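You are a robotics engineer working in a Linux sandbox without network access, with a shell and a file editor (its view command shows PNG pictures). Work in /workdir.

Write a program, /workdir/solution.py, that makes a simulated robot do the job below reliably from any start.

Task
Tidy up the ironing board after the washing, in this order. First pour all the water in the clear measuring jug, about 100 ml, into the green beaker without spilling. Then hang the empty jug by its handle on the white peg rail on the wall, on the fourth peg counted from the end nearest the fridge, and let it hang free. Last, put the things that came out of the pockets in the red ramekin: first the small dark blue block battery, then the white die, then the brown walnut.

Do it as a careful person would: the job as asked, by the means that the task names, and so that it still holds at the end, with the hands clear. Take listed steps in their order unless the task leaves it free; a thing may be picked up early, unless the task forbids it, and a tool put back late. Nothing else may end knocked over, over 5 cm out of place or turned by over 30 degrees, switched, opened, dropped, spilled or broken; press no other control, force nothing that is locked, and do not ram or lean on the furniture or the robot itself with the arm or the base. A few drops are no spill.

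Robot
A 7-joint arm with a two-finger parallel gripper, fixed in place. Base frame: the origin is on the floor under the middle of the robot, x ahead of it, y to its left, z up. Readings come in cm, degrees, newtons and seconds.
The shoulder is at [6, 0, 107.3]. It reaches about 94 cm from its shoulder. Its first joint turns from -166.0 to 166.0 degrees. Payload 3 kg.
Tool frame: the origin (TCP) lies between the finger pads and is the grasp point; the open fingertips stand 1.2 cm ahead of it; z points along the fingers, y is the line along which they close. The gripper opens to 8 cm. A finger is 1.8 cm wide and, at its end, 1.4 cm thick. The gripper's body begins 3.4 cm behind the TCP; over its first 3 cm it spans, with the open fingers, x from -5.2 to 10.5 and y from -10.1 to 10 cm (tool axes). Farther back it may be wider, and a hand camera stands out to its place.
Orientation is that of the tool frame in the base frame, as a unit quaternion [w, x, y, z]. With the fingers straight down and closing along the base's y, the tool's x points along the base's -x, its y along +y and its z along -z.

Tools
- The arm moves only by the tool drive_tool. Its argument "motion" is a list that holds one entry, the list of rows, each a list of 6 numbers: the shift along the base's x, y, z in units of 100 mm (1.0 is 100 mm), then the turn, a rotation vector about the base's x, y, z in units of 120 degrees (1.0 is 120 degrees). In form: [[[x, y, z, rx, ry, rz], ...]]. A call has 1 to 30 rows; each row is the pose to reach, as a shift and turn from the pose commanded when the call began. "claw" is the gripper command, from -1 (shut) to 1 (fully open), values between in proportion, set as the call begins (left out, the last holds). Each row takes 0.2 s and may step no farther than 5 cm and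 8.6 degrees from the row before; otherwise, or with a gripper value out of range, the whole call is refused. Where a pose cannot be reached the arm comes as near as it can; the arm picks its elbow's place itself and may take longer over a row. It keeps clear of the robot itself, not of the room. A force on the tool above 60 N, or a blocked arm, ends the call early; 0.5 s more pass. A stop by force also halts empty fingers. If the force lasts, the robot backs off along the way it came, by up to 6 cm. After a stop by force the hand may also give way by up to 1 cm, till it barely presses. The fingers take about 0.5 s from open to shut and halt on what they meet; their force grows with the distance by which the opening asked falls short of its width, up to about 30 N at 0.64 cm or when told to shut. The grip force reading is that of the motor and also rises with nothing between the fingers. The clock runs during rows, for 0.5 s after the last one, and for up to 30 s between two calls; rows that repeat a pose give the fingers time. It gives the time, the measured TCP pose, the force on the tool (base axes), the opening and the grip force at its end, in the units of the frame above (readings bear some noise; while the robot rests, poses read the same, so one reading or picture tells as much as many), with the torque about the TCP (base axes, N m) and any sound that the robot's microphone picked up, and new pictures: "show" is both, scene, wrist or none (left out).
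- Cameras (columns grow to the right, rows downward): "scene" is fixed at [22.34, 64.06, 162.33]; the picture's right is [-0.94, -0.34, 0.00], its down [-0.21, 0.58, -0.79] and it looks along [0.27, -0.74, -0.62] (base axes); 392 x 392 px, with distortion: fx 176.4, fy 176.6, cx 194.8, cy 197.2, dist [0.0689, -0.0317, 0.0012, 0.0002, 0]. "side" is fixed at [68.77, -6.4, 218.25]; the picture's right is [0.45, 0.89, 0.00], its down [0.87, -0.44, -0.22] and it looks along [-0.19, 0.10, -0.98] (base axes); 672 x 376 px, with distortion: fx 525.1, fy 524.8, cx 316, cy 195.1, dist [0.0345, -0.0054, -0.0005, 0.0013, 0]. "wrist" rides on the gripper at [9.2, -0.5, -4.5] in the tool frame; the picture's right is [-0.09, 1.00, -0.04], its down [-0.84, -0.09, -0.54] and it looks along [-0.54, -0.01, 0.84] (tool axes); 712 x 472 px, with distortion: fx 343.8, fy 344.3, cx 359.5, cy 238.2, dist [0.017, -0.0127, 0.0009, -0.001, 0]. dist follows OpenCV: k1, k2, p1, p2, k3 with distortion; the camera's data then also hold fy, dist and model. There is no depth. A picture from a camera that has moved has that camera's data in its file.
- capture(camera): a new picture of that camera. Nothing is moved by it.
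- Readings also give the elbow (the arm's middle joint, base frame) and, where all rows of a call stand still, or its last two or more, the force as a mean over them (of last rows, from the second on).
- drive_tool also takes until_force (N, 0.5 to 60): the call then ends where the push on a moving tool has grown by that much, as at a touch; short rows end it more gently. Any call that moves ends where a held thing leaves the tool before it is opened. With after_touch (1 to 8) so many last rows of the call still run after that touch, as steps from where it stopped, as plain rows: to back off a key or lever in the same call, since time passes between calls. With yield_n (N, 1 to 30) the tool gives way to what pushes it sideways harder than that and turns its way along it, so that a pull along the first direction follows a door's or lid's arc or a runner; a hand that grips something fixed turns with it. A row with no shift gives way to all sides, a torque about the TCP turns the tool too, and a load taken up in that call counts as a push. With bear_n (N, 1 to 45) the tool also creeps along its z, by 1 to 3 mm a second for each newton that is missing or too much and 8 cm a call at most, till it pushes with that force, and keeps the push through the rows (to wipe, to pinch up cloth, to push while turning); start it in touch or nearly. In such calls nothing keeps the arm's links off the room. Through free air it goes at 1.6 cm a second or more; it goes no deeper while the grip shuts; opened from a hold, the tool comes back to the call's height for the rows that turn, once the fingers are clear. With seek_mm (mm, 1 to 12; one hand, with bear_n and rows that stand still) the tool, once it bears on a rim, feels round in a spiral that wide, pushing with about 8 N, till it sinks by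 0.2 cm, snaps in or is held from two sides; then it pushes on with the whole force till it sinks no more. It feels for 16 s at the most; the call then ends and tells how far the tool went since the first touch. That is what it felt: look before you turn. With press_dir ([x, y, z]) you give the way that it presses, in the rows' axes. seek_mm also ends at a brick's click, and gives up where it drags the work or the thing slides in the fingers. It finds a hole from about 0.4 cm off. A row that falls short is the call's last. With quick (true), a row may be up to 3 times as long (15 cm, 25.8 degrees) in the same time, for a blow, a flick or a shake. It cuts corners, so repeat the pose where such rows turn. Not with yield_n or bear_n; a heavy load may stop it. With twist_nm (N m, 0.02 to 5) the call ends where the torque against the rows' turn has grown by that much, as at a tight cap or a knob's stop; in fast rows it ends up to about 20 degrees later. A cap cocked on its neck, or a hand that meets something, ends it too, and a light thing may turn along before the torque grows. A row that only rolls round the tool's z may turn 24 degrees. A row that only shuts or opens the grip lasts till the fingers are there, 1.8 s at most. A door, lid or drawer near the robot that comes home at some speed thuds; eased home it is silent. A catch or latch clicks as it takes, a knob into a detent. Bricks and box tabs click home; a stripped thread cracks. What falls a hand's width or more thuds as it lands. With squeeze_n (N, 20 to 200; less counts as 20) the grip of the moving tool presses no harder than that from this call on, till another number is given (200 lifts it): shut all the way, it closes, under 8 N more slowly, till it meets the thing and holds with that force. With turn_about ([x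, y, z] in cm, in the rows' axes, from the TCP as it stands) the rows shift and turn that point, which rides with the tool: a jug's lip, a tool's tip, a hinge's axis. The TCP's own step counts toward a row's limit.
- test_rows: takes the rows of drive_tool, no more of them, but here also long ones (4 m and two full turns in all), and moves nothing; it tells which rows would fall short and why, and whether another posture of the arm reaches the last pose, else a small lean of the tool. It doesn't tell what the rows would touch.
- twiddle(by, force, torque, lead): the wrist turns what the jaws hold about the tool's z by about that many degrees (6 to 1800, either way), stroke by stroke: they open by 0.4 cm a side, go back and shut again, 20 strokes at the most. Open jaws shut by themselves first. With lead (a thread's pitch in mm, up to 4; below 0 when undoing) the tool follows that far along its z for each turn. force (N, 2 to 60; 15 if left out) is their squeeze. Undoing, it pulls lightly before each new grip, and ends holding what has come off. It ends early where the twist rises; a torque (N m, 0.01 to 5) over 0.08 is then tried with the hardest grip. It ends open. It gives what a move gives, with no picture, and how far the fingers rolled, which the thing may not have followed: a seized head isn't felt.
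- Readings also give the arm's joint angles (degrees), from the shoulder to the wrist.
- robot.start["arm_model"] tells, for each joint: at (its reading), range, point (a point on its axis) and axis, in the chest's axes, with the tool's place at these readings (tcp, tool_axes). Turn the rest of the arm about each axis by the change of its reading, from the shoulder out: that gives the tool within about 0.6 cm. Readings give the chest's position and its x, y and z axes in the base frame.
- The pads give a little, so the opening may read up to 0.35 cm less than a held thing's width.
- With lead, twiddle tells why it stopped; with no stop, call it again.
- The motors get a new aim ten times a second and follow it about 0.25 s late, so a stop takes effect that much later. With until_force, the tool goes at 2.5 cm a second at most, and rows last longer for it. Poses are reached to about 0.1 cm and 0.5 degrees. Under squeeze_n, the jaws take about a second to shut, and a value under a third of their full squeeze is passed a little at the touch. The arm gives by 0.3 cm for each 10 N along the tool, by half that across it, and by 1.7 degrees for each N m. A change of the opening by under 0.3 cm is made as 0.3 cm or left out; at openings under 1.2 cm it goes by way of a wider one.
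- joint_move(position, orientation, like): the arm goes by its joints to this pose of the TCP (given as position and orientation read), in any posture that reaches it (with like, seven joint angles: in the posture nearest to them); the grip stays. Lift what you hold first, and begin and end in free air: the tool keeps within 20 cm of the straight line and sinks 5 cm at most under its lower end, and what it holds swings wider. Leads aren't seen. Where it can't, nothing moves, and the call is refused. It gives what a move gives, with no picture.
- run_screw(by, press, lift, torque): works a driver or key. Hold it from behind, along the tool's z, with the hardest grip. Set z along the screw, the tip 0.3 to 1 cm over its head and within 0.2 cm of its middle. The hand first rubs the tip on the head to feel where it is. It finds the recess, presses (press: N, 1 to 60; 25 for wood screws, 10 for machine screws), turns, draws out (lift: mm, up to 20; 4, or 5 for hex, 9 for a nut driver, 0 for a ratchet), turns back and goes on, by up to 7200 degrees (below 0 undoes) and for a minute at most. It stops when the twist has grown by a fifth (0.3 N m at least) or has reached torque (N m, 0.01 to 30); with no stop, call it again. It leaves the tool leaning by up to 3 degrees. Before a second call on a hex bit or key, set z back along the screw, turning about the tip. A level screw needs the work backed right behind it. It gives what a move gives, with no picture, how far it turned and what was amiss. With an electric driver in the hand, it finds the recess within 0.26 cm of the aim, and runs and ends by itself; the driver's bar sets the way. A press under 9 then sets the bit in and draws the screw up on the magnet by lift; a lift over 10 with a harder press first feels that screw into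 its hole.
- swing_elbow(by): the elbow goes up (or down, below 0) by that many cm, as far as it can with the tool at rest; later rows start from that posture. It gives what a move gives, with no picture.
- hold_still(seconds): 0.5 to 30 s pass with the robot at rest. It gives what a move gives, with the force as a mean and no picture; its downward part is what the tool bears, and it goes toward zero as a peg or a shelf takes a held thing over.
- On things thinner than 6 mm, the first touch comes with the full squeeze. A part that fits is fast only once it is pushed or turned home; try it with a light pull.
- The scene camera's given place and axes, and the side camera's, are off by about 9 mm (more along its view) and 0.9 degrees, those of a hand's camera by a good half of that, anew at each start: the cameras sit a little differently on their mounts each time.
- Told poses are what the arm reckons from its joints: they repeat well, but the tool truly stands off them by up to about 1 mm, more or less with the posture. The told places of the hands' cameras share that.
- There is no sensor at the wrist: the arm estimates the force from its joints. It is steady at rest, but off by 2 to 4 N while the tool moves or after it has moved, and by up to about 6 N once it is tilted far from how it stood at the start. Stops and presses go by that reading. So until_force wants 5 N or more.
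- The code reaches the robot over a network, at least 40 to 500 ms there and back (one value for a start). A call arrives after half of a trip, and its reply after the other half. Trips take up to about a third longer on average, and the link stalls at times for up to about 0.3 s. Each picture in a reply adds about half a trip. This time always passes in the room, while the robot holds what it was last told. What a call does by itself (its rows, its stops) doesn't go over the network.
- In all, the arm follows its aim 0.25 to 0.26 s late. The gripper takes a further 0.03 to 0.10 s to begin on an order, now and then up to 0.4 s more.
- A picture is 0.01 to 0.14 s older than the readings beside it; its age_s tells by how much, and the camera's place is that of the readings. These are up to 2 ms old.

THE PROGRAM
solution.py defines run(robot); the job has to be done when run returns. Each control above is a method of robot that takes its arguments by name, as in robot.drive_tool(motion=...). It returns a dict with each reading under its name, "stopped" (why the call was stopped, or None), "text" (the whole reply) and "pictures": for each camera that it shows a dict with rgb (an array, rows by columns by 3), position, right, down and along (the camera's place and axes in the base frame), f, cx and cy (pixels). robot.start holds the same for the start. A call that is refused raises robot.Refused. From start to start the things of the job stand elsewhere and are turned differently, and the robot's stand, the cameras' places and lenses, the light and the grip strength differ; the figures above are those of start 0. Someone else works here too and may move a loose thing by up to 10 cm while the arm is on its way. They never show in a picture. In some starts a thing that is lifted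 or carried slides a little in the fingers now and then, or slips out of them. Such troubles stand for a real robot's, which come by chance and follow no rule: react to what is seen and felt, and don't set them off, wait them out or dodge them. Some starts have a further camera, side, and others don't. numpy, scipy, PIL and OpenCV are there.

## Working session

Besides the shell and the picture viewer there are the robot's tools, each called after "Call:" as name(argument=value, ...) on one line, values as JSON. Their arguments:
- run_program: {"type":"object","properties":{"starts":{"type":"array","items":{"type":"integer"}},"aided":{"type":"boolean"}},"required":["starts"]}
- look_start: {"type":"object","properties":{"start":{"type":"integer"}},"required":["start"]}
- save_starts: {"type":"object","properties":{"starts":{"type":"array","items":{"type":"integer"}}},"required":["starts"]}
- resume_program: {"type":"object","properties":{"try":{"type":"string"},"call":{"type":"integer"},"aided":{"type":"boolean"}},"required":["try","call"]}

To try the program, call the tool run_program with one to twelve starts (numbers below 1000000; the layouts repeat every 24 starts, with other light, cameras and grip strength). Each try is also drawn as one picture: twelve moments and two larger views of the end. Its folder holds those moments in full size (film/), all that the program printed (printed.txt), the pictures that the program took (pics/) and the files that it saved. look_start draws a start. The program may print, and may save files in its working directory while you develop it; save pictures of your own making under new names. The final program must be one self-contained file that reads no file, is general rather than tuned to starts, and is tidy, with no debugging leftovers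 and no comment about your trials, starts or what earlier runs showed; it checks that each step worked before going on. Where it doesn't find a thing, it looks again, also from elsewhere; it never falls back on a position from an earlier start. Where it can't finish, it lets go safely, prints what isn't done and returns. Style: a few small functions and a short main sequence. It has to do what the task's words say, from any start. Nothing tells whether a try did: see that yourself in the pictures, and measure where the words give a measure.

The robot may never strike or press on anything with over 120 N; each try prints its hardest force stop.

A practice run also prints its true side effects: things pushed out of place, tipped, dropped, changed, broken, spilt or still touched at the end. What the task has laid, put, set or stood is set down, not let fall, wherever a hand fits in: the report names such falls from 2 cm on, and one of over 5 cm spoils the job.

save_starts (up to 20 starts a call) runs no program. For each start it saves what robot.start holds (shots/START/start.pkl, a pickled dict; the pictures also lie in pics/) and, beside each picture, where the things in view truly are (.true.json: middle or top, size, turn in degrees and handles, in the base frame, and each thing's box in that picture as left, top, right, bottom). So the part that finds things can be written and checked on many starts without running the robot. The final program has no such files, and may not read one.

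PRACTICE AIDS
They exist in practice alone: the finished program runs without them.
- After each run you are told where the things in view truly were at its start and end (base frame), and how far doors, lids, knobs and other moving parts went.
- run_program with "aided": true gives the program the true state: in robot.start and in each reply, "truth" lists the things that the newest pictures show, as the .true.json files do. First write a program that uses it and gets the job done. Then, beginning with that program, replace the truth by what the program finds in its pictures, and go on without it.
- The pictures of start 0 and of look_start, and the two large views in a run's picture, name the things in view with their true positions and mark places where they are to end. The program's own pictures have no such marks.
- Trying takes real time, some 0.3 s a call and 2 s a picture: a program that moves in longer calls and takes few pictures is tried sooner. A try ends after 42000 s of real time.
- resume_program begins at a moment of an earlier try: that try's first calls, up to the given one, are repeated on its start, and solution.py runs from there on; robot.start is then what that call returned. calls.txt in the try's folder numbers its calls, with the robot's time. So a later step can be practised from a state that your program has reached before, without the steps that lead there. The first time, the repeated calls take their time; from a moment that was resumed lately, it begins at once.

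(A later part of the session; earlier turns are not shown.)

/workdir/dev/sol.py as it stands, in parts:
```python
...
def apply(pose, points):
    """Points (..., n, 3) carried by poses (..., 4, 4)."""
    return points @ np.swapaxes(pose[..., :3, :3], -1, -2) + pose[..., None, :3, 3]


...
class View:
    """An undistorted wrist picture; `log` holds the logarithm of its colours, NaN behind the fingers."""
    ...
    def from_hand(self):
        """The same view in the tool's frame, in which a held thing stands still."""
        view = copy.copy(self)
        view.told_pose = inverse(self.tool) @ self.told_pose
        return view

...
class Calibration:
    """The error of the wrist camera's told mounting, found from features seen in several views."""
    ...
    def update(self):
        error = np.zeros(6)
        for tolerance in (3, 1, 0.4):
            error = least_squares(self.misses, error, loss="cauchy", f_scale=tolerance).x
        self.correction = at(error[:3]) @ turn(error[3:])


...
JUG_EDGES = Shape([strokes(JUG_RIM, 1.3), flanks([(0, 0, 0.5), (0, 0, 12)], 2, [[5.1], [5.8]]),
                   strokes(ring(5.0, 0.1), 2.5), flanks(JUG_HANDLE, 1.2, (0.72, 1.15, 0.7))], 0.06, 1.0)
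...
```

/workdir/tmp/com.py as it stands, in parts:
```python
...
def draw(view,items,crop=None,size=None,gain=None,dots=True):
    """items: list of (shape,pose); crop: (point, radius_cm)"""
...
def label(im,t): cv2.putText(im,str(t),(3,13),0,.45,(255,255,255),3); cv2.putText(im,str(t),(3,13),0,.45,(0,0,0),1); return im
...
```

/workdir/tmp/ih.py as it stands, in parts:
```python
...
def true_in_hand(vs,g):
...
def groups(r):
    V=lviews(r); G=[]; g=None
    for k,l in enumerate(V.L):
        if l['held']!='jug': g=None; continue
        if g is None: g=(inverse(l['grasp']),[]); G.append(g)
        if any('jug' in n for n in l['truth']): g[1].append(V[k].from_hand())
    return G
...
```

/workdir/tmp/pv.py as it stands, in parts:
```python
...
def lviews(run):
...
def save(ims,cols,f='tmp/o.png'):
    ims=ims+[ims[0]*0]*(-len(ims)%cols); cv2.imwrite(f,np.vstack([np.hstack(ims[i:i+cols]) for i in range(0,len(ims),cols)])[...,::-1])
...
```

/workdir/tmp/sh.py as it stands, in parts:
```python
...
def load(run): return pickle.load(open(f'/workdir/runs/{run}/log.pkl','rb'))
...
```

```bash
cd /workdir; cat dev/p5_room.py dev/p6_hands.py
```

```text
# ---------------------------------------------------------------- looking

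class Room:
    """The arm, and what its camera has found out about the workplace."""

    def __init__(self, robot):
        self.arm, self.calibration = Arm(robot), Calibration()
        self.board = self.rail = self.held = self.grasp = self.held_width = None
        self.loose, self.poses, self.close_views, self.rail_views = list(THINGS), {}, {}, []
        self.lifted, self.contents, self.way_out = set(), {}, []
        self.fixtures = {name: [Solid(at(picture["position"]), (0, 0, 4), 6)]
                         for name, picture in robot.start["pictures"].items() if name != "wrist"}

    def solids(self, *but):
        """All that is in the way, but for the given things and fixtures."""
        groups = {thing: [solid.carried(pose) for solid in thing.bulk] for thing, pose in self.poses.items()}
        return [solid for key, group in {**self.fixtures, **groups}.items() if key not in but for solid in group]

    def free_spots(self, thing, margin=0.3):
        """Poses on the board, a centimetre apart, where no other thing stands."""
        spots = self.board @ at(CLOTH)
        for solid in self.solids(thing, "board"):
            spots = spots[solid.distance(place(spots) + Z) > margin]
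        return spots

    def snap(self):
        picture = self.arm.robot.capture(camera="wrist")["pictures"]["wrist"]
        view = View(picture, self.arm.pose, self.arm.opening, self.calibration)
        if len(self.calibration.views) < 16 and not self.held:
            self.calibration.add(view)
        if self.board is not None:
            view.balance(self.board)
            self.notice_changes(view)
        return view

    def look(self, target, distance, heading, pitch, roll=None):
        """View a point from about this distance, along this heading, and pitched up from straight down."""
        arm, solids = self.arm, self.solids()
        stretch, swerve, nod, rolls = combinations((1, 1.25), span(30, 15), span(30, 15), np.arange(0, 360, 45))
        cameras = (at(target) @ turn(Z, heading) @ turn(Y, nod - pitch) @ turn(X, swerve) @
                   shift(z=stretch * distance) @ FINGERS_DOWN @ turn(Z, 90 + rolls))
        wishes = 8 * (stretch - 1) + (swerve ** 2 + nod ** 2) / 200
        wishes = wishes if roll is None else wishes + 4 * (1 - np.cos(np.radians(rolls - roll)))
        index, joints = arm.model.postures(cameras @ inverse(arm.mount))
        costs = wishes[index] + arm.model.strain(joints, solids, fingers(arm.opening))
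        arm.travel(joints, costs + length(joints - arm.joints) / 200, solids, "a viewpoint")
        return self.snap()

    def clear_of(self, view, *but):
        return view.without({thing: pose for thing, pose in self.poses.items() if thing not in (self.held, *but)})

    def search(self, thing, views, count=None):
        """A thing's best pose and score, anywhere on the board or on so many spots around where it was."""
        spots = self.free_spots(thing)
        if count:
            spots = spots[np.argsort(length(place(spots) - place(self.poses[thing])))[:count]]
        return thing.search([self.clear_of(view, thing, JUG) for view in views], spots)

    def sees(self, thing, view):
        """The score of a thing in one view, where it is known to be."""
        return thing.score([view], shift(*combinations(*[span(0.24, 0.08)] * 3)) @ self.poses[thing]).max()

    def follow(self, thing, view):
        """Whether a view shows a thing to stand elsewhere; its pose then follows."""
        pose, score = self.search(thing, [view], 450)
        moved = score > max(thing.least + 0.05, self.sees(thing, view) + 0.13) and thing.shown(view, pose) > 0.5
        if moved:
            self.poses[thing] = pose
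            self.close_views.pop(thing, None)
        return moved

    def notice_changes(self, view):
        """Follow the things that should be plain to see in a view, but are not."""
        for thing, pose in list(self.poses.items()):
            if thing not in (self.held, JUG) and length(place(pose) - place(view.pose)) < 50:
                if thing.shown(self.clear_of(view, thing), pose) > 0.9 and self.sees(thing, view) < 0.7 * thing.least:
                    self.follow(thing, view)

    def still_there(self, thing, pose, view):
        """Whether a view leaves no doubt that a thing still has this pose."""
        if self.poses[thing] is not pose or thing.shown(view, pose) < 0.25:
            return self.poses[thing] is pose
        return not self.follow(thing, view) and self.sees(thing, view) > 0.6 * thing.least

    def find_board(self):
        shoulder, views = self.arm.model.shoulder, []
        for headings in ((5, 45, 85), (65, 25, -25)):
            views += [self.look(shoulder + place(turn(Z, h) @ shift(55, 0, -20)), 66, h, 28, 0) for h in headings]
            board, score = fit_board(views, shoulder)
            if score > 0.35:
                self.board = board
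                self.fixtures["wall"] = [Solid(board @ shift(y=42), (200, 20, 200)),
                                         Solid(board @ shift(0, 21, 55), (200, 8, 10))]
                self.fixtures["board"] = [Solid(board @ shift(12), (62, 19, 17))]
                return
        raise Trouble("the ironing board is not to be seen")

    def find_things(self):
        """Look over the whole board, for its exact height and for all that stands on it."""
        heading = bearing(self.board[:3, 1])
        views = [self.look(place(self.board @ shift(x)), 48, heading + swing, 15, roll)
                 for x, swing, roll in ((-18, 0, 0), (-8, 90, 0), (16, -90, 0), (24, 0, 180))]
        self.board = level(views, BOARD.fit(self.calibration.views[:3] + views, self.board,
                                            (1, 1, 1, 0, 0, 1, 0.01), (3, 3, 1.5))[0])
        self.fixtures["board"] = [Solid(self.board @ shift(12, 0, -3), (62, 19, 3))]
        self.poses, self.close_views = {}, {}
        for thing in self.loose:
            pose, score = self.search(thing, views)
            if score > 0.8 * thing.least:
                self.poses[thing] = pose

    def find_rail(self):
        heading = bearing(self.board[:3, 1])
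        for pitch in (70, 55):
            views = [self.look(place(self.board @ shift(x, 22, 55)), 50, heading, pitch, 0) for x in (25, 0)]
            peg = place(fit_rail(views, self.board)[0] @ PEG_PLACES[PEG_NUMBER - 1])
            self.rail_views += views + [self.look(peg, 27, heading + swing, pitch) for swing in (-35, 35)]
            self.rail = fit_rail(self.rail_views, self.board)[0]
            if PEG.score(self.rail_views, self.rail @ PEG_PLACES).min() > 0.27:
                self.fixtures["wall"] = rail_solids(self.rail)
                return
        raise Trouble("the peg rail is not to be seen")

    def locate(self, thing):
        """A thing's exact pose, from close views; if it is not where it was, the board is searched again."""
        for attempt in range(4):
            if thing in self.close_views:
                break
            if attempt == 2 or thing not in self.poses:
                self.find_things()
            if thing in self.poses:
                middle = place(self.poses[thing] @ thing.middle)
                heading = bearing(middle - self.arm.model.shoulder) + 25 * attempt
                sides = ((-60, 35), (60, 35), (0, 0)) if thing in (JUG, RAMEKIN) else ((-60, 25), (60, 25))
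                views = [self.look(middle, 32 if thing is JUG else 25, heading + swing, pitch) for swing, pitch in sides]
                pose, score = self.search(thing, views, 450)
                if score > thing.least and thing.score(views[-1:], pose[None])[0] > 0.7 * thing.least:
                    self.poses[thing], self.close_views[thing] = pose, views
        if thing not in self.close_views:
            raise Trouble(f"the {thing.name} is not to be seen")
        return self.poses[thing]

    def put_away(self, thing):
        self.loose.remove(thing)
        del self.poses[thing]


# ---------------------------------------------------------------- taking, carrying and setting down
# A grasp is the tool's pose in a thing's frame. A way is a list of poses of the carried thing; "ways" are
# many of them side by side, as a list of pose arrays.

HOVER = shift(z=-7)
JUG_WALL = 0.45


def hull(thing):
    """Balls (x, y, z, radius) on the outside of a thing."""
    if thing is JUG:
        points = np.vstack([ring(5, 0.3, 9), JUG_RIM[::4], JUG_HANDLE, [(9.6, 0, 7)]])
        return np.vstack([np.c_[points, np.full(len(points), 0.4)], (0, 0, 5.3, 5.4), (0, 0, 9, 5.6)])
    body, sides = thing.bulk[0], np.delete(np.stack(combinations(*[(-1, 0, 1)] * 3), -1), 13, 0)
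    points = sides / length(sides)[:, None] if body.radius else sides
    return np.c_[apply(body.pose, points * (body.half_size + body.radius * (X + Y))), np.full(26, 0.2)]


def rim_grasps(leans):
    """Grasps of the jug's wall on either side, leaning toward the handle, with the camera on the upper side."""
    side, lean = combinations((-1, 1), leans)
    grasps = (shift(0, 5.82 * side, 13.1) @ turn(X, -3.4 * side) @ turn(Y, lean) @ FINGERS_DOWN @
              turn(Z, 180 * (lean < 0)))
    return grasps, np.full(len(side), JUG_WALL), np.full(len(side), 3.5), np.abs(lean - leans[0]) / 20


def pinches(thing, pose):
    """Grasps of a small thing from above: with its widths there, the play around it, and their costs."""
    points = apply(attitude(pose), hull(thing)[:, :3] - place(thing.middle))
    level_axis = pose[:3, np.argmin(np.abs(pose[2, :2]))]
    yaw, lean, sideways, along, play = combinations(np.arange(0, 360, 30 if thing is WALNUT else 90), span(36, 12),
                                                    span(12, 12), span(0.9 * (thing is BATTERY), 0.9), (1.0, 2.2))
    headings = turn(Z, bearing(level_axis) + yaw)
    widths, height = np.ptp(points @ headings[:, :3, 1].T, axis=0), np.ptp(points[:, 2])
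    tips = 0.9 if thing is WALNUT else max(0.6, height - 1.3)
    tools = (at(place(pose @ thing.middle)) @ headings @ shift(along, 0, tips + 0.8 - height / 2) @
             turn(Y, lean) @ turn(X, sideways) @ shift(z=0.4 + np.abs(sideways) / 40) @ FINGERS_DOWN)
    costs = np.abs(lean) / 30 + np.abs(sideways) / 10 + np.abs(along) + 1 / play + (widths - widths.min())
    return inverse(pose) @ tools, widths, play, costs


def rate_grasps(room, thing, poses, choices, onward):
    """For a thing at any of the poses: postures above its grasps, their costs, and their pose and grasp."""
    model, (grasps, widths, plays, costs) = room.arm.model, choices
    pose, grasp = combinations(np.arange(len(poses)), np.arange(len(grasps)))
    tools = poses[pose] @ grasps[grasp]
    index, above = model.postures(tools @ HOVER)
    pose, grasp = pose[index], grasp[index]
    costs = costs[grasp] + model.strain(above, room.solids(thing), fingers(8)) / 4
    costs, down = model.trace(costs, above, [tools[index]], room.solids(thing), fingers((widths + plays)[grasp]))
    live = np.isfinite(costs)
    if onward and live.any():
        costs[live] += rate_ways(room, thing, down[live], grasps[grasp[live]], *onward(room))[0].min(1)
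    return above, costs, pose, grasp


def rise(tools, goals):
    """The tool poses, straight up or down at the goals' height."""
    return at((place(goals) - place(tools)) * Z) @ tools


def halfway(shoulder, starts, goals, spin):
    """Tool poses between others, fingers down and in easy reach; spun by 180 they lead the long way round."""
    middle = (place(starts) + place(goals)) / 2 - shoulder
    middle[:, :2] *= (length(middle[:, :2]).clip(38, 62) / length(middle[:, :2]))[:, None]
    return at(shoulder + middle) @ turn(Z, bearing(starts[:, :3, 1] + goals[:, :3, 1]) - 90 + spin) @ FINGERS_DOWN


def rate_ways(room, thing, joints, grasps, ways, endings, costs, but=()):
    """Costs (grasps, ways) of carrying a thing up, across to the ways and along them, and the poses passed.

    On `endings` the thing may touch anything, and the hand may touch what is in `but`.
    """
    model, spins = room.arm.model, (None, 0, 180) if thing is JUG else (None,)
    grasp, way = combinations(np.arange(len(grasps)), np.arange(len(costs)))
    ways, endings = ([poses[way] @ grasps[grasp] for poses in part] for part in (ways, endings))
    tip, load = fingers(np.full(len(way), 3.0)), np.tile(hull(thing), (len(way), 1, 1))
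    load[..., :3] = apply(inverse(grasps)[grasp], load[..., :3])
    raised, totals = rise(model.forward(joints)[0][grasp], ways[0]), []
    stops = np.array([ways[0] if spin is None else halfway(model.shoulder, raised, ways[0], spin) for spin in spins])
    for stop in stops:
        carried = model.trace(costs[way], joints[grasp], [raised, stop, *ways], room.solids(thing),
                              np.concatenate([tip, load], 1))
        totals.append(model.trace(*carried, endings, room.solids(thing, *but), tip)[0])
    return np.min(totals, 0).reshape(len(grasps), -1), [raised, stops[np.argmin(totals, 0), np.arange(len(way))]]


def take(room, thing, onward=None, leans=None):
    """Grasp a thing so that it can go on to the ways that `onward` gives, and lift it a little."""
    arm, pose = room.arm, shift()
    for _ in range(4):
        before, pose = pose, room.locate(thing)
        grasps, widths, plays, _ = choices = rim_grasps(leans) if thing is JUG else pinches(thing, pose)
        above, costs, _, grasp = rate_grasps(room, thing, pose[None], choices, onward)
        best = grasp[arm.travel(above, costs + length(above - arm.joints) / 600, room.solids(), f"the {thing.name}")]
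        arm.grip(widths[best] + plays[best])
        room.close_views.pop(thing)
        if room.still_there(thing, pose, room.snap()) or length(place(pose) - place(before)) < 0.3:
            break
    else:
        raise Trouble(f"the {thing.name} is not where it was seen")
    room.poses[thing] = pose
    room.way_out = [arm.pose]
    arm.go(pose @ grasps[best], step=1, until_force=10)
    arm.grip(0)
    if abs(arm.opening - widths[best]) > 0.25 + widths[best] / 5:
        arm.grip(min(arm.opening + 2, 8))
        raise Trouble(f"the fingers missed the {thing.name}")
    room.held, room.grasp, room.held_width, room.way_out = thing, grasps[best], arm.opening, []
    room.lifted.add(thing)
    arm.go(shift(z=2.5) @ arm.pose, step=0.7)
    check_grip(room)


def take_jug(room, onward, leans):
    """Take the jug; if it cannot go on from how it stands, it is first stood in a better way."""
    try:
        take(room, JUG, onward, leans)
    except NoWay:
        take(room, JUG, leans=(1, -1, 15, -15, 30, -30))
        set_down(room, onward, leans)
        take(room, JUG, onward, leans)


def holding(room):
    return room.held and room.arm.opening > 0.5 * room.held_width


def check_grip(room):
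    """Look up: follow what was moved, and see how the held thing sits in the fingers now."""
    if not holding(room):
        raise Trouble(f"the {room.held.name} slipped out of the fingers")
    view = room.snap()
    if room.held is JUG and False:
        x, z, spin = combinations(span(0.9, 0.3), span(0.9, 0.3), span(16, 2))
        pose, _ = JUG_EDGES.fit([view.from_hand()], shift(x, 0, z) @ turn(Y, spin) @ inverse(room.grasp),
                                (0.15, 0.03, 0.15, 1, 1, 1, 0), (3, 3, 1.5), pivot=shift())
        room.grasp = inverse(pose)
    return view


def move_held(room, *poses, step=2.0, **options):
    room.arm.go(*[pose @ room.grasp for pose in poses], step=step, step_degrees=2 * step, **options)


def carry(room, what, ways, endings, *more):
    """Carry the held thing to the beginning of the best of the ways; return that way and its ending."""
    costs, passed = rate_ways(room, room.held, room.arm.joints[None], room.grasp[None], ways, endings, *more)
    best = cheapest(costs[0], what)
    move_held(room, *[tools[best] @ inverse(room.grasp) for tools in passed], ways[0][best])
    return [poses[best] for poses in ways], [poses[best] for poses in endings]


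def lower(room, pose):
    """Ease the held thing down to a pose, or till it touches just short of it."""
    room.arm.drive(pose @ room.grasp, step=0.5, until_force=7)
    if not holding(room) or length(place(room.arm.pose) - place(pose @ room.grasp)) > 1.2:
        raise Trouble(f"the {room.held.name} did not get down to its place")


def let_go(room, play, *way_out):
    """Open the fingers by a little, take the hand away, and open them fully."""
    room.poses[room.held], room.held, room.way_out = room.arm.pose @ inverse(room.grasp), None, way_out
    room.arm.grip(room.held_width + play)
    withdraw(room)
    room.arm.grip(8)


def withdraw(room):
    way_out, room.way_out = room.way_out, []
    if way_out:
        room.arm.go(*way_out, step=1.2, step_degrees=4)


def set_down(room, onward=None, leans=None):
    """Stand the held thing on a free spot; the jug so that it can go on from there to the ways of `onward`."""
    thing, reach = room.held, 8 if room.held is JUG else 6
    spots = room.free_spots(thing, reach)
    spots = spots[inset(place(inverse(room.board) @ spots)) > reach]
    yaw, spot, height = combinations(np.arange(0, 360, 30), np.linspace(0, len(spots) - 1, 40).astype(int), (5, 13))
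    poses = at(place(spots[spot]) + (room.poses[thing][2, 3] - room.board[2, 3]) * Z)
    poses = poses @ turn(Z, yaw) @ attitude(room.poses[thing])
    ways, costs = [shift(z=height) @ poses, shift(z=2) @ poses], height / 20
    if onward:
        first = rate_ways(room, thing, room.arm.joints[None], room.grasp[None], ways, [poses], costs)[0]
        few = (np.argsort(first.reshape(12, -1))[:, :6] + np.arange(12)[:, None] * len(poses) // 12).ravel()
        _, later, pose, _ = rate_grasps(room, thing, poses[few], rim_grasps(leans), onward)
        costs = np.full(len(poses), 30.0)
        np.minimum.at(costs, few[pose], later)
    way, (pose,) = carry(room, f"set the {thing.name} down", ways, [poses], costs)
    check_grip(room)
    move_held(room, way[-1])
    check_grip(room)
    room.way_out = [room.arm.pose]
    lower(room, shift(z=-0.2) @ pose)
    let_go(room, 3, room.arm.pose @ HOVER)
    room.poses[thing] = pose


def stand_back(room):
    """After trouble: get the hand into the clear, and set down what it still holds."""
    if room.held and not holding(room):
        below = place(room.arm.pose @ inverse(room.grasp)) - place(room.poses[room.held])
        room.poses[room.held], room.held = at(below * (X + Y)) @ room.poses[room.held], None
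    withdraw(room)
    if room.held:
        set_down(room)
    room.arm.grip(8)
```

```bash
cd /workdir; cat dev/p7_job.py dev/wrap.py dev/build.sh
```

```text
# ---------------------------------------------------------------- pouring

JUG_LIP = np.array([-7.2, 0, 14.5])
POUR_LEANS = (30, 15)
HANG_LEANS = (-30,)


def pouring_ways(room):
    """Ways to tip the jug over the beaker from any side. They begin high up, with the beaker in view."""
    heading, ahead = combinations(np.arange(0, 360, 15), (5, 1))
    mouth = at(place(room.poses[BEAKER] @ BEAKER.middle @ BEAKER.middle)) @ turn(Z, heading)
    poses = [mouth @ shift(back, 0, above) @ turn(Y, -tilt) @ at(-JUG_LIP) for tilt, back, above in
             ((30, -ahead, 14), (55, 0.6, 3), (75, 0.6, 1.4), (102, 0.4, 1.4))]
    return poses[:2], poses[2:], 1 - ahead / 5


def pour(room):
    room.locate(BEAKER)
    take_jug(room, pouring_ways, POUR_LEANS)
    way, tipping = approach(room, BEAKER, pouring_ways)
    move_held(room, way[-1], *tipping, step=0.3)
    room.arm.rest(3)
    withdraw(room)
    set_down(room, hanging_ways, HANG_LEANS)
    pose = room.locate(JUG)
    if JUG.holds_water(room.close_views[JUG][-1], pose):
        raise Trouble("there is still water in the jug")


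def approach(room, vessel, ways):
    """Carry the held thing along the best way to a vessel, and anew if that is no longer there."""
    room.close_views.pop(vessel, None)
    for _ in range(4):
        seen = room.poses[vessel]
        way, ending = carry(room, f"the {vessel.name}", *ways(room))
        if room.still_there(vessel, seen, check_grip(room)):
            move_held(room, *way)
            room.way_out = [pose @ room.grasp for pose in way[::-1]]
            if room.still_there(vessel, seen, check_grip(room)):
                return way, ending
            withdraw(room)
        elif room.poses[vessel] is seen:
            break
    raise Trouble(f"the {vessel.name} is not where it was seen")


# ---------------------------------------------------------------- hanging

HANDLE_GAP = np.array([7.25, 0, 10.2])
HANDLE_CROOK = np.array([8.15, 0, 11.75])


def hanging_ways(room):
    """Ways to pass the handle over the peg's knob and rest it on the peg, and for the hand to leave.

    The jug is tipped as it will hang, with its mouth to either side and turned a little from the wall.
    """
    side, tilt, outward = combinations((-1, 1), (55, 61), (10, 16))
    tipped = turn(Z, 90 + side * (90 - outward)) @ turn(Y, -tilt)
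    peg = room.rail @ PEG_PLACES[PEG_NUMBER - 1]
    before, near, through, seated = (
        peg @ shift(0, depth, PEG_SLOPE * depth) @ tipped @ at(-point)
        for depth, point in ((-11, HANDLE_GAP), (-4, HANDLE_GAP), (2.2, HANDLE_GAP), (2.4, HANDLE_CROOK)))
    below = peg @ shift(0, -15, -24) @ tipped @ turn(Y, tilt) @ at(-HANDLE_GAP)
    drawn = seated @ at(place(turn(Y, HANG_LEANS[0]) @ shift(z=5)))
    return [below, before], [near, through, seated, drawn, at(-10 * peg[:3, 1]) @ drawn], np.zeros(len(side))


def hang(room):
    room.rail, _ = RAIL.fit(room.rail_views, room.rail, (0.2, 0.2, 0.2, 0, 0, 0.3, 0.005), (1, 1))
    take_jug(room, hanging_ways, HANG_LEANS)
    way, (near, through, seated, *leaving) = carry(room, "the peg", *hanging_ways(room))
    move_held(room, *way, near)
    room.way_out = [pose @ room.grasp for pose in [near, *way[::-1]]]
    thread(room, near, through)
    room.way_out.insert(0, room.arm.pose)
    lower(room, seated)
    let_go(room, 5.5, *[pose @ room.grasp for pose in leaving])
    check_hanging(room)


def thread(room, near, through):
    """Pass the handle over the knob, taking new aim whenever it butts against it."""
    for _ in range(3):
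        check_grip(room)
        move_held(room, near, step=0.7)
        if room.arm.drive(through @ room.grasp, step=0.4, until_force=9):
            return check_grip(room)
        move_held(room, near, step=0.7)
    raise Trouble("the handle does not go over the peg")


def check_hanging(room):
    peg, released = room.rail @ PEG_PLACES[PEG_NUMBER - 1], room.poses[JUG]
    views = [room.look(place(released @ JUG.middle), 32, bearing(peg[:3, 1]) + swing, 70) for swing in (-25, 25)]
    depth, roll, yaw, tilt = combinations(np.arange(1.5, 6, 0.7), span(10, 5), span(15, 5), span(10, 5))
    guesses = (peg @ shift(0, depth, PEG_SLOPE * depth) @ turn(Z, yaw) @ turn(X, roll) @ turn(Y, tilt) @
               attitude(inverse(peg) @ released) @ at(-HANDLE_CROOK))
    pose, score = JUG.fit(views, guesses, (0.3, 0.3, 0.3, 2, 2, 2, 0), (3, 2, 1))
    if score < JUG.least:
        del room.poses[JUG]
        raise Trouble("the jug does not hang on the peg")
    room.fixtures["jug"] = [solid.carried(pose) for solid in JUG.bulk]
    room.put_away(JUG)


# ---------------------------------------------------------------- filling the ramekin

RAMEKIN_FLOOR = 0.6
FINGER_BACK = [(0, 1.2), *np.linspace((1.4, 1.2), (2.6, -2.2), 7), (5, -3.2)]
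RELEASE_PLAY = 0.6


def ground(room, points):
    """Below points, given from the ramekin's foot: the height of it or its contents, and the free floor around."""
    radius = length(points[..., :2])
    height, free = np.interp(radius, (3.25, 3.85), (RAMEKIN_FLOOR, 4.4)), 3.6 - radius
    for thing, pose in room.contents.items():
        body = thing.bulk[0].carried(pose)
        distance = body.distance(points * (X + Y) + place(body.pose) * Z)
        top = 2 * place(body.pose)[2] - RAMEKIN_FLOOR + 0.2
        height, free = np.maximum(height, np.where(distance < 0.1, top, 0)), np.minimum(free, distance)
    return height, free


def stowing_ways(room):
    """Ways to bring the held thing deep into the ramekin, where it leaves the most room for the next."""
    thing, foot = room.held, place(room.poses[RAMEKIN])
    body, was = thing.bulk[0], room.poses[thing] @ thing.middle
    leans = np.vstack([0 * Z, ring(11, 0, 9)[1:], ring(21, 0, 13)[1:]])
    tools = (turn(leans)[:, None] @ turn(Z, np.arange(0, 360, 15)) @ FINGERS_DOWN).reshape(-1, 4, 4)
    spins = attitude(tools @ inverse(room.grasp)) @ inverse(thing.middle)
    hand = [(x, side * ((room.held_width + RELEASE_PLAY) / 2 + y), z)
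            for x in (-0.9, 0.9) for side in (-1, 1) for y, z in FINGER_BACK]
    points = apply(spins, np.vstack([hull(thing)[:, :3], apply(room.grasp, np.array(hand))]))
    spots = disc(2.45, 0.3)
    heights = np.stack([(ground(room, spot + points)[0] - points[..., 2]).max(1) for spot in spots], 1)
    falls = foot[2] + heights - RAMEKIN_FLOOR - place(was)[2]
    around = (spots[None] - spots[:, None]).reshape(-1, 3)
    left = np.array([np.minimum(body.carried(spin).distance(around).reshape(len(spots), -1),
                                ground(room, spots)[1]).max(1) for spin in spins])
    costs = 0.7 * falls + 6 * np.maximum(falls - 1.3, 0) - 4 * left * (thing is not POCKET_THINGS[-1])
    spot = costs.argmin(1)
    tilts = np.degrees(np.arccos((spins @ inverse(was))[:, 2, 2].clip(-1, 1)))
    heights, costs = heights[np.arange(len(spot)), spot], costs.min(1) + tilts / 50 + (thing is BATTERY) * np.maximum(tilts - 22, 0) / 4
    poses = at(foot + spots[spot]) @ shift(z=heights) @ spins
    pose, height = combinations(np.arange(len(poses)), (8, 13, 20))
    ways = [shift(z=z - heights[pose]) @ poses[pose] for z in (height, 8)]
    return ways, [poses[pose]], costs[pose] + np.abs(height - 13) / 8, [RAMEKIN]


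def stow(room, thing):
    if not lies_inside(room, thing):
        take(room, thing)
        way, (pose,) = approach(room, RAMEKIN, stowing_ways)
        lower(room, pose)
        let_go(room, RELEASE_PLAY, way[-1] @ room.grasp)
        if not lies_inside(room, thing):
            raise Trouble(f"the {thing.name} is not in the ramekin")
    room.put_away(thing)


def lies_inside(room, thing):
    """Look into the ramekin: note how its contents lie, and tell whether the thing is among them."""
    foot = at(place(room.locate(RAMEKIN)))
    for inside in [*room.contents, *room.lifted & {thing}]:
        pose, score = inside.search(room.close_views[RAMEKIN][-1:], foot @ at(disc(2.5, 0.5) + RAMEKIN_FLOOR * Z))
        if score > 0.26:
            room.contents[inside] = inverse(foot) @ pose
    return thing in room.contents


# ---------------------------------------------------------------- the job

POCKET_THINGS = [BATTERY, DIE, WALNUT]


def survey(room):
    room.find_board()
    room.find_things()
    room.find_rail()


def attempt(step, *arguments):
    try:
        step(*arguments)
    except Trouble as trouble:
        print(f"Trouble: {trouble}.")
        return False
    return True


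def persist(room, step, *arguments):
    """Try a step a few times, with the hand cleared after each failure; tell whether it worked."""
    for _ in range(4):
        if attempt(step, room, *arguments):
            return True
        if not any(attempt(stand_back, room) for _ in range(3)):
            break
    return False


def run(robot):
    room = Room(robot)
    steps = [("finding the things", survey), ("pouring the water", pour), ("hanging up the jug", hang)]
    steps += [(f"putting the {thing.name} in the ramekin", stow, thing) for thing in POCKET_THINGS]
    while steps and persist(room, *steps[0][1:]):
        steps.pop(0)
    print("Not done: " + ", ".join(step[0] for step in steps) + "." if steps else "All done.")


# ---- recorder (development only)
import pickle,time,sys,traceback
np.set_printoptions(precision=2,suppress=True,linewidth=200)
_run=run
def run(robot):
    f=open('log.txt','w'); log=[]; R=[]; G=globals()
    def say(*a): print(f"{R[0].arm.reading['t']:6.1f}" if R else '',*a,file=f,flush=True)
    def stack(): return '/'.join(x.name for x in traceback.extract_stack()[:-2] if x.name in NAMES)
    NAMES='find_board find_things find_rail pour hang stow take set_down approach thread locate check_hanging lies_inside stand_back still_there carry lower let_go withdraw'.split()
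    init=Room.__init__
    def _init(s,r): init(s,r); R.append(s)
    Room.__init__=_init
    class Spy:
        def __init__(s): s.n=0; s.start=robot.start; s.Refused=robot.Refused
        def __getattr__(s,k):
            def call(**a):
                s.n+=1
                try: r=getattr(robot,k)(**a)
                except robot.Refused as e: say('   refused',k,str(e)[:150]); raise
                if k=='capture': s.last=r; return r
                sound=[l for l in r['text'].split('\n') if any(w in l.lower() for w in ('sound','heard','thud','click'))]
                if r['stopped'] or sound or 'until_force' in a or a.get('claw')==-1 or np.linalg.norm(r['force'])>9:
                    say(f'   #{s.n}',stack(),k,{x:a[x] for x in a if x in('until_force','claw')},'F',r['force'],'M',r['moment'],'w',r['grip_width'],r['stopped'] or '',*sound)
                return r
            return call
    spy=Spy(); snap=Room.snap
    def _snap(s):
        before=dict(s.poses); v=snap(s); r=spy.last
        log.append(dict(tag=stack(),call=spy.n,cam='wrist',pic=r['pictures']['wrist'],truth={t['name']:t for t in r.get('truth',[])},state={k:x for k,x in s.arm.reading.items() if k not in('pictures','truth')},
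                        poses={t.name:p for t,p in before.items()},held=s.held and s.held.name,grasp=s.grasp,board=s.board,rail=s.rail,cal=s.calibration.correction))
        v.n=len(log)-1
        for t,p in before.items():
            if s.poses.get(t) is not p: say(f'v{v.n} MOVED',t.name,place(p),'->',place(s.poses[t]) if t in s.poses else None)
        return v
    Room.snap=_snap
    def hook(owner,name,show):
        old=owner[name] if owner is G else getattr(owner,name)
        def new(*a,**k): r=old(*a,**k); show(r,*a); return r
        owner.__setitem__(name,new) if owner is G else setattr(owner,name,new)
    def err(t,v,p):
        T=[x for k,x in log[getattr(v,'n',-1)]['truth'].items() if k.endswith(t.name)] if log else []
        return '' if not T else f"err {place(p@t.middle@shift(1.45*(t is JUG)))-T[0]['centre']}"
    hook(Thing,'search',lambda r,t,v,*a: say(f"v{getattr(v[-1],'n',len(log))} x{len(v)}",t.name,place(r[0]),f'{bearing(r[0][:3,0]):.0f} s {r[1]:.2f} c {t.colouring(v,r[0][None])[0]:.2f}',err(t,v[-1],r[0])))
    hook(G,'fit_board',lambda r,*a: say('board',place(r[0]),f'{r[1]:.2f}'))
    hook(G,'fit_rail',lambda r,v,b: say('rail',place(inverse(b)@r[0]),f'{r[1]:.2f}',PEG.score(v,r[0]@PEG_PLACES)))
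    hook(G,'cheapest',lambda r,c,w: say('way',w,f'{c[r]:.1f}'))
    hook(Arm,'travel',lambda r,a,p,c,s,w: ('view' not in w or np.abs(a.joints-p[r]).max()>15) and say('travel',w,f'{c[r]:.1f}',a.joints.round(),'off',np.abs(a.joints-p[r]).max().round()))
    hook(Arm,'reached',lambda r,a,p: r or say(f'   #{spy.n} SHORT',stack(),*difference(a.pose,p),a.joints))
    hook(Room,'still_there',lambda r,s,t,p,v: say(f'v{v.n} still',t.name,r,f'shown {t.shown(v,p):.2f} sees {s.sees(t,v):.2f}'))
    hook(Room,'follow',lambda r,s,t,v: r and say(f'FOLLOWED',t.name,place(s.poses[t])))
    cg=check_grip
    def _cg(room):
        g=room.grasp; r=cg(room)
        if g is not room.grasp: say(f'v{len(log)-1} grip',stack(),*difference(np.eye(4),inverse(room.grasp)@g))
        return r
    G['check_grip']=_cg
    G['print']=lambda *a,**k: __builtins__['print'](*a,**k) if isinstance(__builtins__,dict) else __builtins__.print(*a,**k)
    P=G['print']
    def _print(*a,**k):
        P(*a,**k)
        if 'file' not in k: say('PRINT',*a)
    G['print']=_print
    try: _run(spy)
    except Exception: traceback.print_exc(file=f); P(traceback.format_exc()[-300:])
    say('cpu',round(time.process_time()))
    pickle.dump(log,open('log.pkl','wb'))
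#!/bin/bash
cd /workdir; cat dev/p[0-9]*.py > dev/sol.py; cp dev/sol.py solution.py
for f in "$@"; do cat dev/$f.py >> solution.py; done
```

```bash
cd /workdir; for k in 0 1 6 7 13 14; do echo == $k; ls runs/014_start$k; tail -4 runs/014_start$k/log.txt; tail -2 runs/014_start$k/calls.txt | cut -c1-200; cat runs/014_start$k/printed.txt | tail -3; done
```

```text
== 0
calls.txt
film
film.png
log.txt
pics
printed.txt
solution.py
  88.2 v16 x1 jug [72.59  6.   87.61] -77 s 0.69 c 0.72 err [-0.68 -2.42 -0.14]
  88.2 v16 still jug True shown 1.00 sees 0.72
  88.2    #47 pour/take drive_tool {'until_force': 10} F [-0.4, 0.3, 0.5] M [0.06, -0.07, 0.02] w 3.99 
  92.6    #48 pour/take drive_tool {'claw': -1.0} F [-0.3, 0.1, 1.1] M [-0.09, -0.18, 0.02] w 0.46 
49 95.8 s drive_tool
50 95.9 s capture
== 1
calls.txt
film
film.png
log.txt
pics
printed.txt
solution.py
  54.6    refused joint_move it found no way there; nothing moved
  57.7    refused joint_move it found no way there; nothing moved
  60.7 rail [ 0.51 15.8  55.98] 0.53 [0.62 0.51 0.5  0.52 0.44 0.52]
  74.5 v12 x2 beaker [27.04 60.04 86.89] -2 s 0.54 c 0.60 err [ 0.04  0.14 -0.06]
39 83.3 s joint_move
40 85.1 s joint_move
== 6
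calls.txt
film
film.png
log.txt
pics
printed.txt
solution.py
  49.7 rail [20.94 15.83 55.96] 0.55 [0.62 0.56 0.5  0.51 0.39 0.58]
  58.1    refused joint_move it found no way there; nothing moved
  61.7 rail [20.93 15.7  55.98] 0.55 [0.51 0.56 0.51 0.55 0.45 0.58]
  74.3 v12 x2 beaker [-0.69 44.11 87.52] -6 s 0.62 c 0.73 err [-0.19  0.11 -0.03]
38 79.4 s joint_move
39 79.7 s capture
== 7
calls.txt
film
film.png
log.txt
pics
printed.txt
solution.py
  44.5 rail [-4.56 15.94 55.96] 0.52 [0.58 0.44 0.45 0.44 0.35 0.6 ]
  51.6    refused joint_move it found no way there; nothing moved
  55.4 rail [-4.87 16.02 55.97] 0.53 [0.57 0.44 0.52 0.5  0.44 0.59]
  68.2 v12 x2 beaker [18.05 33.36 87.36] -6 s 0.60 c 0.69 err [ 0.15  0.16 -0.09]
34 68.3 s capture
35 73.0 s joint_move
== 13
calls.txt
film
film.png
log.txt
pics
printed.txt
solution.py
  58.8 rail [24.65 15.84 56.01] 0.54 [0.46 0.54 0.49 0.55 0.47 0.65]
  76.4 v12 x2 beaker [12.94 70.47 88.63] -49 s 0.63 c 0.70 err [ 0.14 -0.03 -0.02]
  93.2 v15 x3 jug [24.42 49.05 88.63] -112 s 0.78 c 0.86 err [-0.02  0.01 -0.02]
 106.2 travel the jug 3.9 [  76.  -13.    2.  136.   -8.   44. -165.] off 2.0
48 106.2 s joint_move
49 108.2 s drive_tool
== 14
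calls.txt
film
film.png
log.txt
pics
printed.txt
solution.py
  94.9 v16 still jug True shown 1.00 sees 0.65
  94.9    #51 pour/take drive_tool {'until_force': 10} F [1.3, 1.3, -0.6] M [-0.12, 0.11, 0.03] w 4.01 
  99.5    #52 pour/take drive_tool {'claw': -1.0} F [1.1, 2.0, 0.5] M [-0.36, -0.04, 0.02] w 0.46 
 103.0 v17 x1 battery [33.91 35.89 88.87] 34 s 0.20 c 0.34 err [-0.19 -0.01  0.07]
52 103.0 s drive_tool
53 103.3 s capture
```

```bash
cd /workdir; cat > tmp/t30.py <<'E'
from ih import *
ims=[]
for r,k in (('014_start10',26),('014_start10',27),('014_start4',27),('014_start10',19)):
    v=lviews(r)[k]; ims.append(label(draw(v,[]),f'{r} {k}'))
save(ims,2)
E
python3 tmp/t30.py
```

```text
(no output)
```

View /workdir/tmp/o.png

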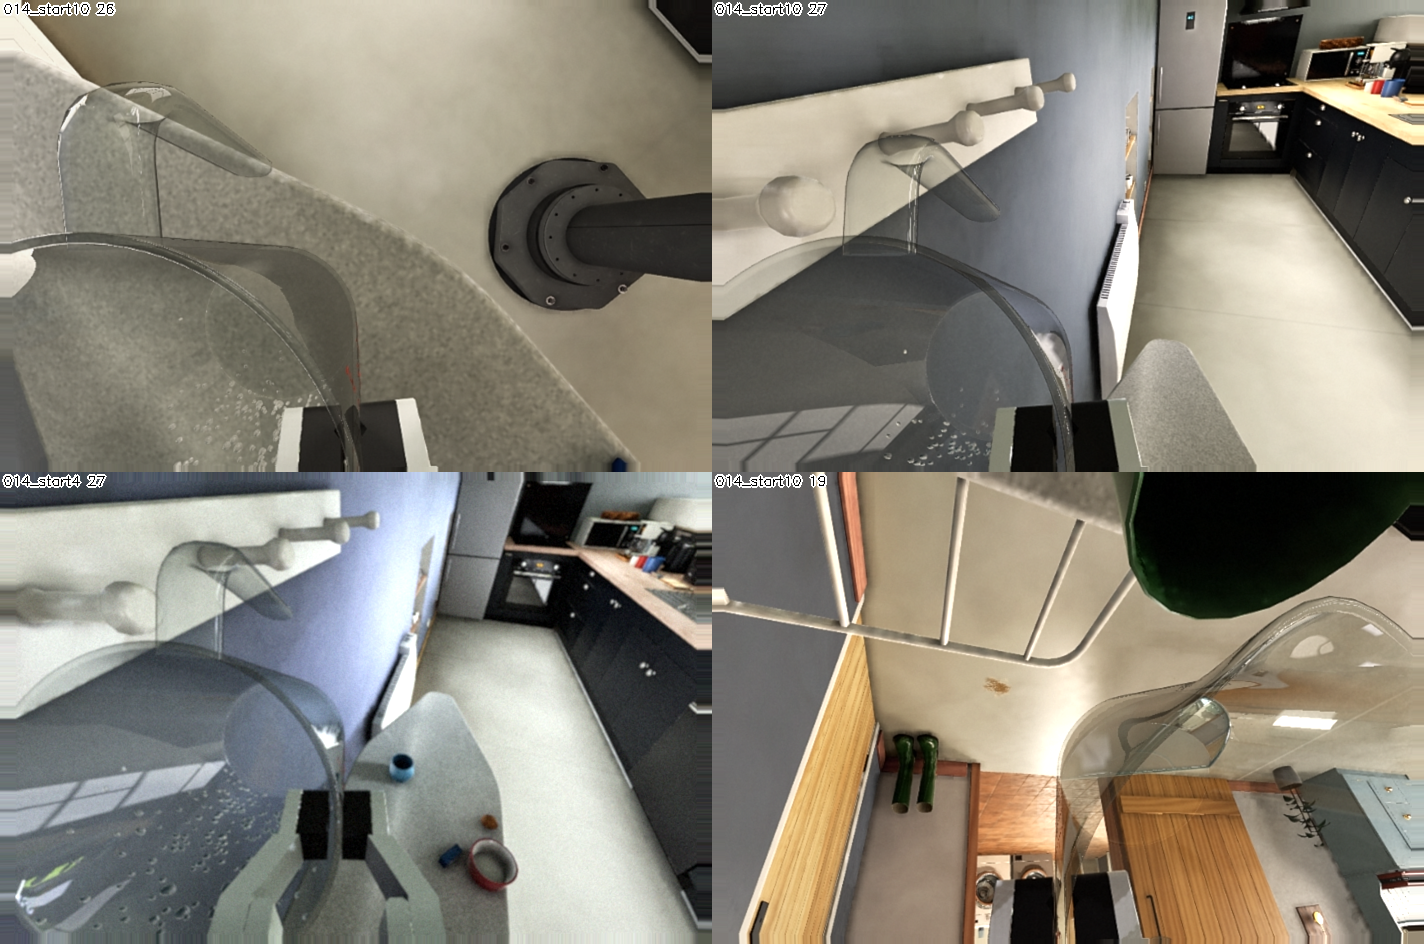

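```bash
cd /workdir; cat > tmp/mkih.py <<'E'
from ih import *
D=[]
for r in ['011_start2','011_start5','011_start8','011_start9']+[f'014_start{k}' for k in (3,4,9,10,11,12)]:
    for j,(g,vs) in enumerate(groups(r)):
        for v in vs:
            p,x=true_in_hand([v],g)
            D.append(dict(run=r,group=j,n=v.n,tag=v.tag,pic=v.l['pic'],state=v.l['state'],cal=v.l['cal'],nom=g,true=p,x=x))
            print(r,j,v.n,v.tag[-10:],x)
pickle.dump(D,open('tmp/ih.pkl','wb')); print(len(D))
E
python3 tmp/mkih.py | awk 'NR%3==1' | head -40
cat >> tmp/ih.py <<'E'
def data():
    D=pickle.load(open('tmp/ih.pkl','rb')); V=[]
    for d in D:
        cal=Calibration(); cal.correction=d['cal']; v=View(d['pic'],tp(d['state']),d['state']['grip_width'],cal).from_hand(); v.__dict__.update({k:d[k] for k in 'run group n tag nom true x'.split()}); V.append(v)
    return V
E
cat > tmp/t30.py <<'E'
from ih import *
V=data(); ims=[]
for r,k in (('014_start10',26),('014_start12',27),('014_start3',20),('014_start9',20)):
    v=[v for v in V if v.run==r and v.n==k][0]; c=apply(v.true,np.array([(6 if v.group else -5,0,9.)]))[0]
    ims.append(label(draw(v,[(JUG_EDGES,v.true)],crop=(c,7),size=700),f'{r} {k}'))
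save(ims,2)
E
python3 tmp/t30.py
```

```text
011_start2 0 17 pour/take [-0.06 -0.09  0.22  1.45 -0.05 -0.44]
011_start2 0 20 down/carry [-0.29 -0.05  0.12  3.27  2.83 -1.31]
011_start2 1 27 oach/carry [ 0.01 -0.01 -0.04  2.95  0.29  0.97]
011_start2 1 30 r/set_down [ 0.07 -0.05  0.01  2.98  0.31  0.9 ]
011_start2 2 37 r/approach [-0.13 -0.01  0.16  2.7   2.94  0.21]
011_start2 3 44 pour/take [-0.11 -0.13  0.2   1.45  0.45  0.05]
011_start2 3 47 down/carry [-0.02 -0.03  0.06  3.33  2.69  0.65]
011_start5 0 18 oach/carry [ 0.02 -0.01 -0.1  -2.39  0.34 -0.33]
011_start5 0 21 r/set_down [-0.13 -0.   -0.16 -2.37  0.77 -0.48]
011_start5 1 28 ang/thread [ 0.05 -0.   -0.04  2.8  -0.08  0.2 ]
011_start8 0 18 oach/carry [ 0.18  0.   -0.13  2.74  0.63  0.99]
011_start8 0 21 r/set_down [ 0.12 -0.07  0.    1.18  5.31  0.75]
011_start8 1 28 ang/thread [ 0.01  0.   -0.15 -2.32 -0.28  0.7 ]
011_start9 0 18 oach/carry [ 0.15  0.01  0.06 -1.4  -0.45 -1.37]
011_start9 0 21 r/set_down [ 0.17  0.16  0.12 -0.34 -0.04 -1.23]
011_start9 1 28 ang/thread [ 0.    0.01 -0.28 -4.1  -0.58  0.6 ]
014_start3 0 18 r/approach [ 0.14  0.01 -0.34  3.17  0.11 -0.43]
014_start3 0 21 r/set_down [ 0.06 -0.1  -0.2   1.97  0.26 -0.61]
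014_start3 1 28 ang/thread [ 0.3   0.01 -0.24 -2.25 -0.08 -1.97]
014_start4 0 19 r/approach [-0.    0.   -0.11  3.55  0.28 -0.73]
014_start4 1 26 hang/take [-0.54  0.06  0.71 -2.12 -1.38  0.57]
014_start4 1 29 k/set_down [-1.05  0.04  0.62 -4.31 -4.2   4.01]
014_start4 1 32 k/set_down [-1.08  0.01  0.63 -4.57 -3.89  3.81]
014_start9 0 17 pour/take [ 0.33  0.15  0.28  0.78  0.27 -2.2 ]
014_start9 0 20 r/set_down [ 0.18  0.11  0.26  0.39  0.63 -2.93]
014_start9 1 27 ang/thread [-0.04  0.01 -0.1  -2.97 -0.03  0.05]
014_start10 0 18 r/approach [ 0.17  0.01 -0.02  2.38  0.56  1.71]
014_start10 0 21 r/set_down [ 0.18 -0.04  0.14  1.48  5.72  2.23]
014_start10 1 28 ang/thread [ -0.76  -0.01   0.45  -4.14 -11.12   1.58]
014_start10 1 31 k/set_down [ -0.75   0.01   0.5   -4.61 -11.59   1.6 ]
014_start10 1 34 k/set_down [ -0.85  -0.02   0.46  -4.81 -11.19   1.92]
014_start11 0 18 r/approach [ 0.01 -0.01 -0.06  2.83  0.08 -0.61]
014_start11 0 21 r/set_down [-0.03 -0.14 -0.01  1.5   0.47 -0.97]
014_start11 1 28 ang/thread [ 0.17 -0.   -0.22 -3.22  0.01 -0.2 ]
014_start12 0 19 r/approach [-0.06 -0.01 -0.31  3.44  0.02 -1.  ]
014_start12 1 26 hang/take [-0.12  0.1  -0.22 -2.39  0.23  2.06]
108
```

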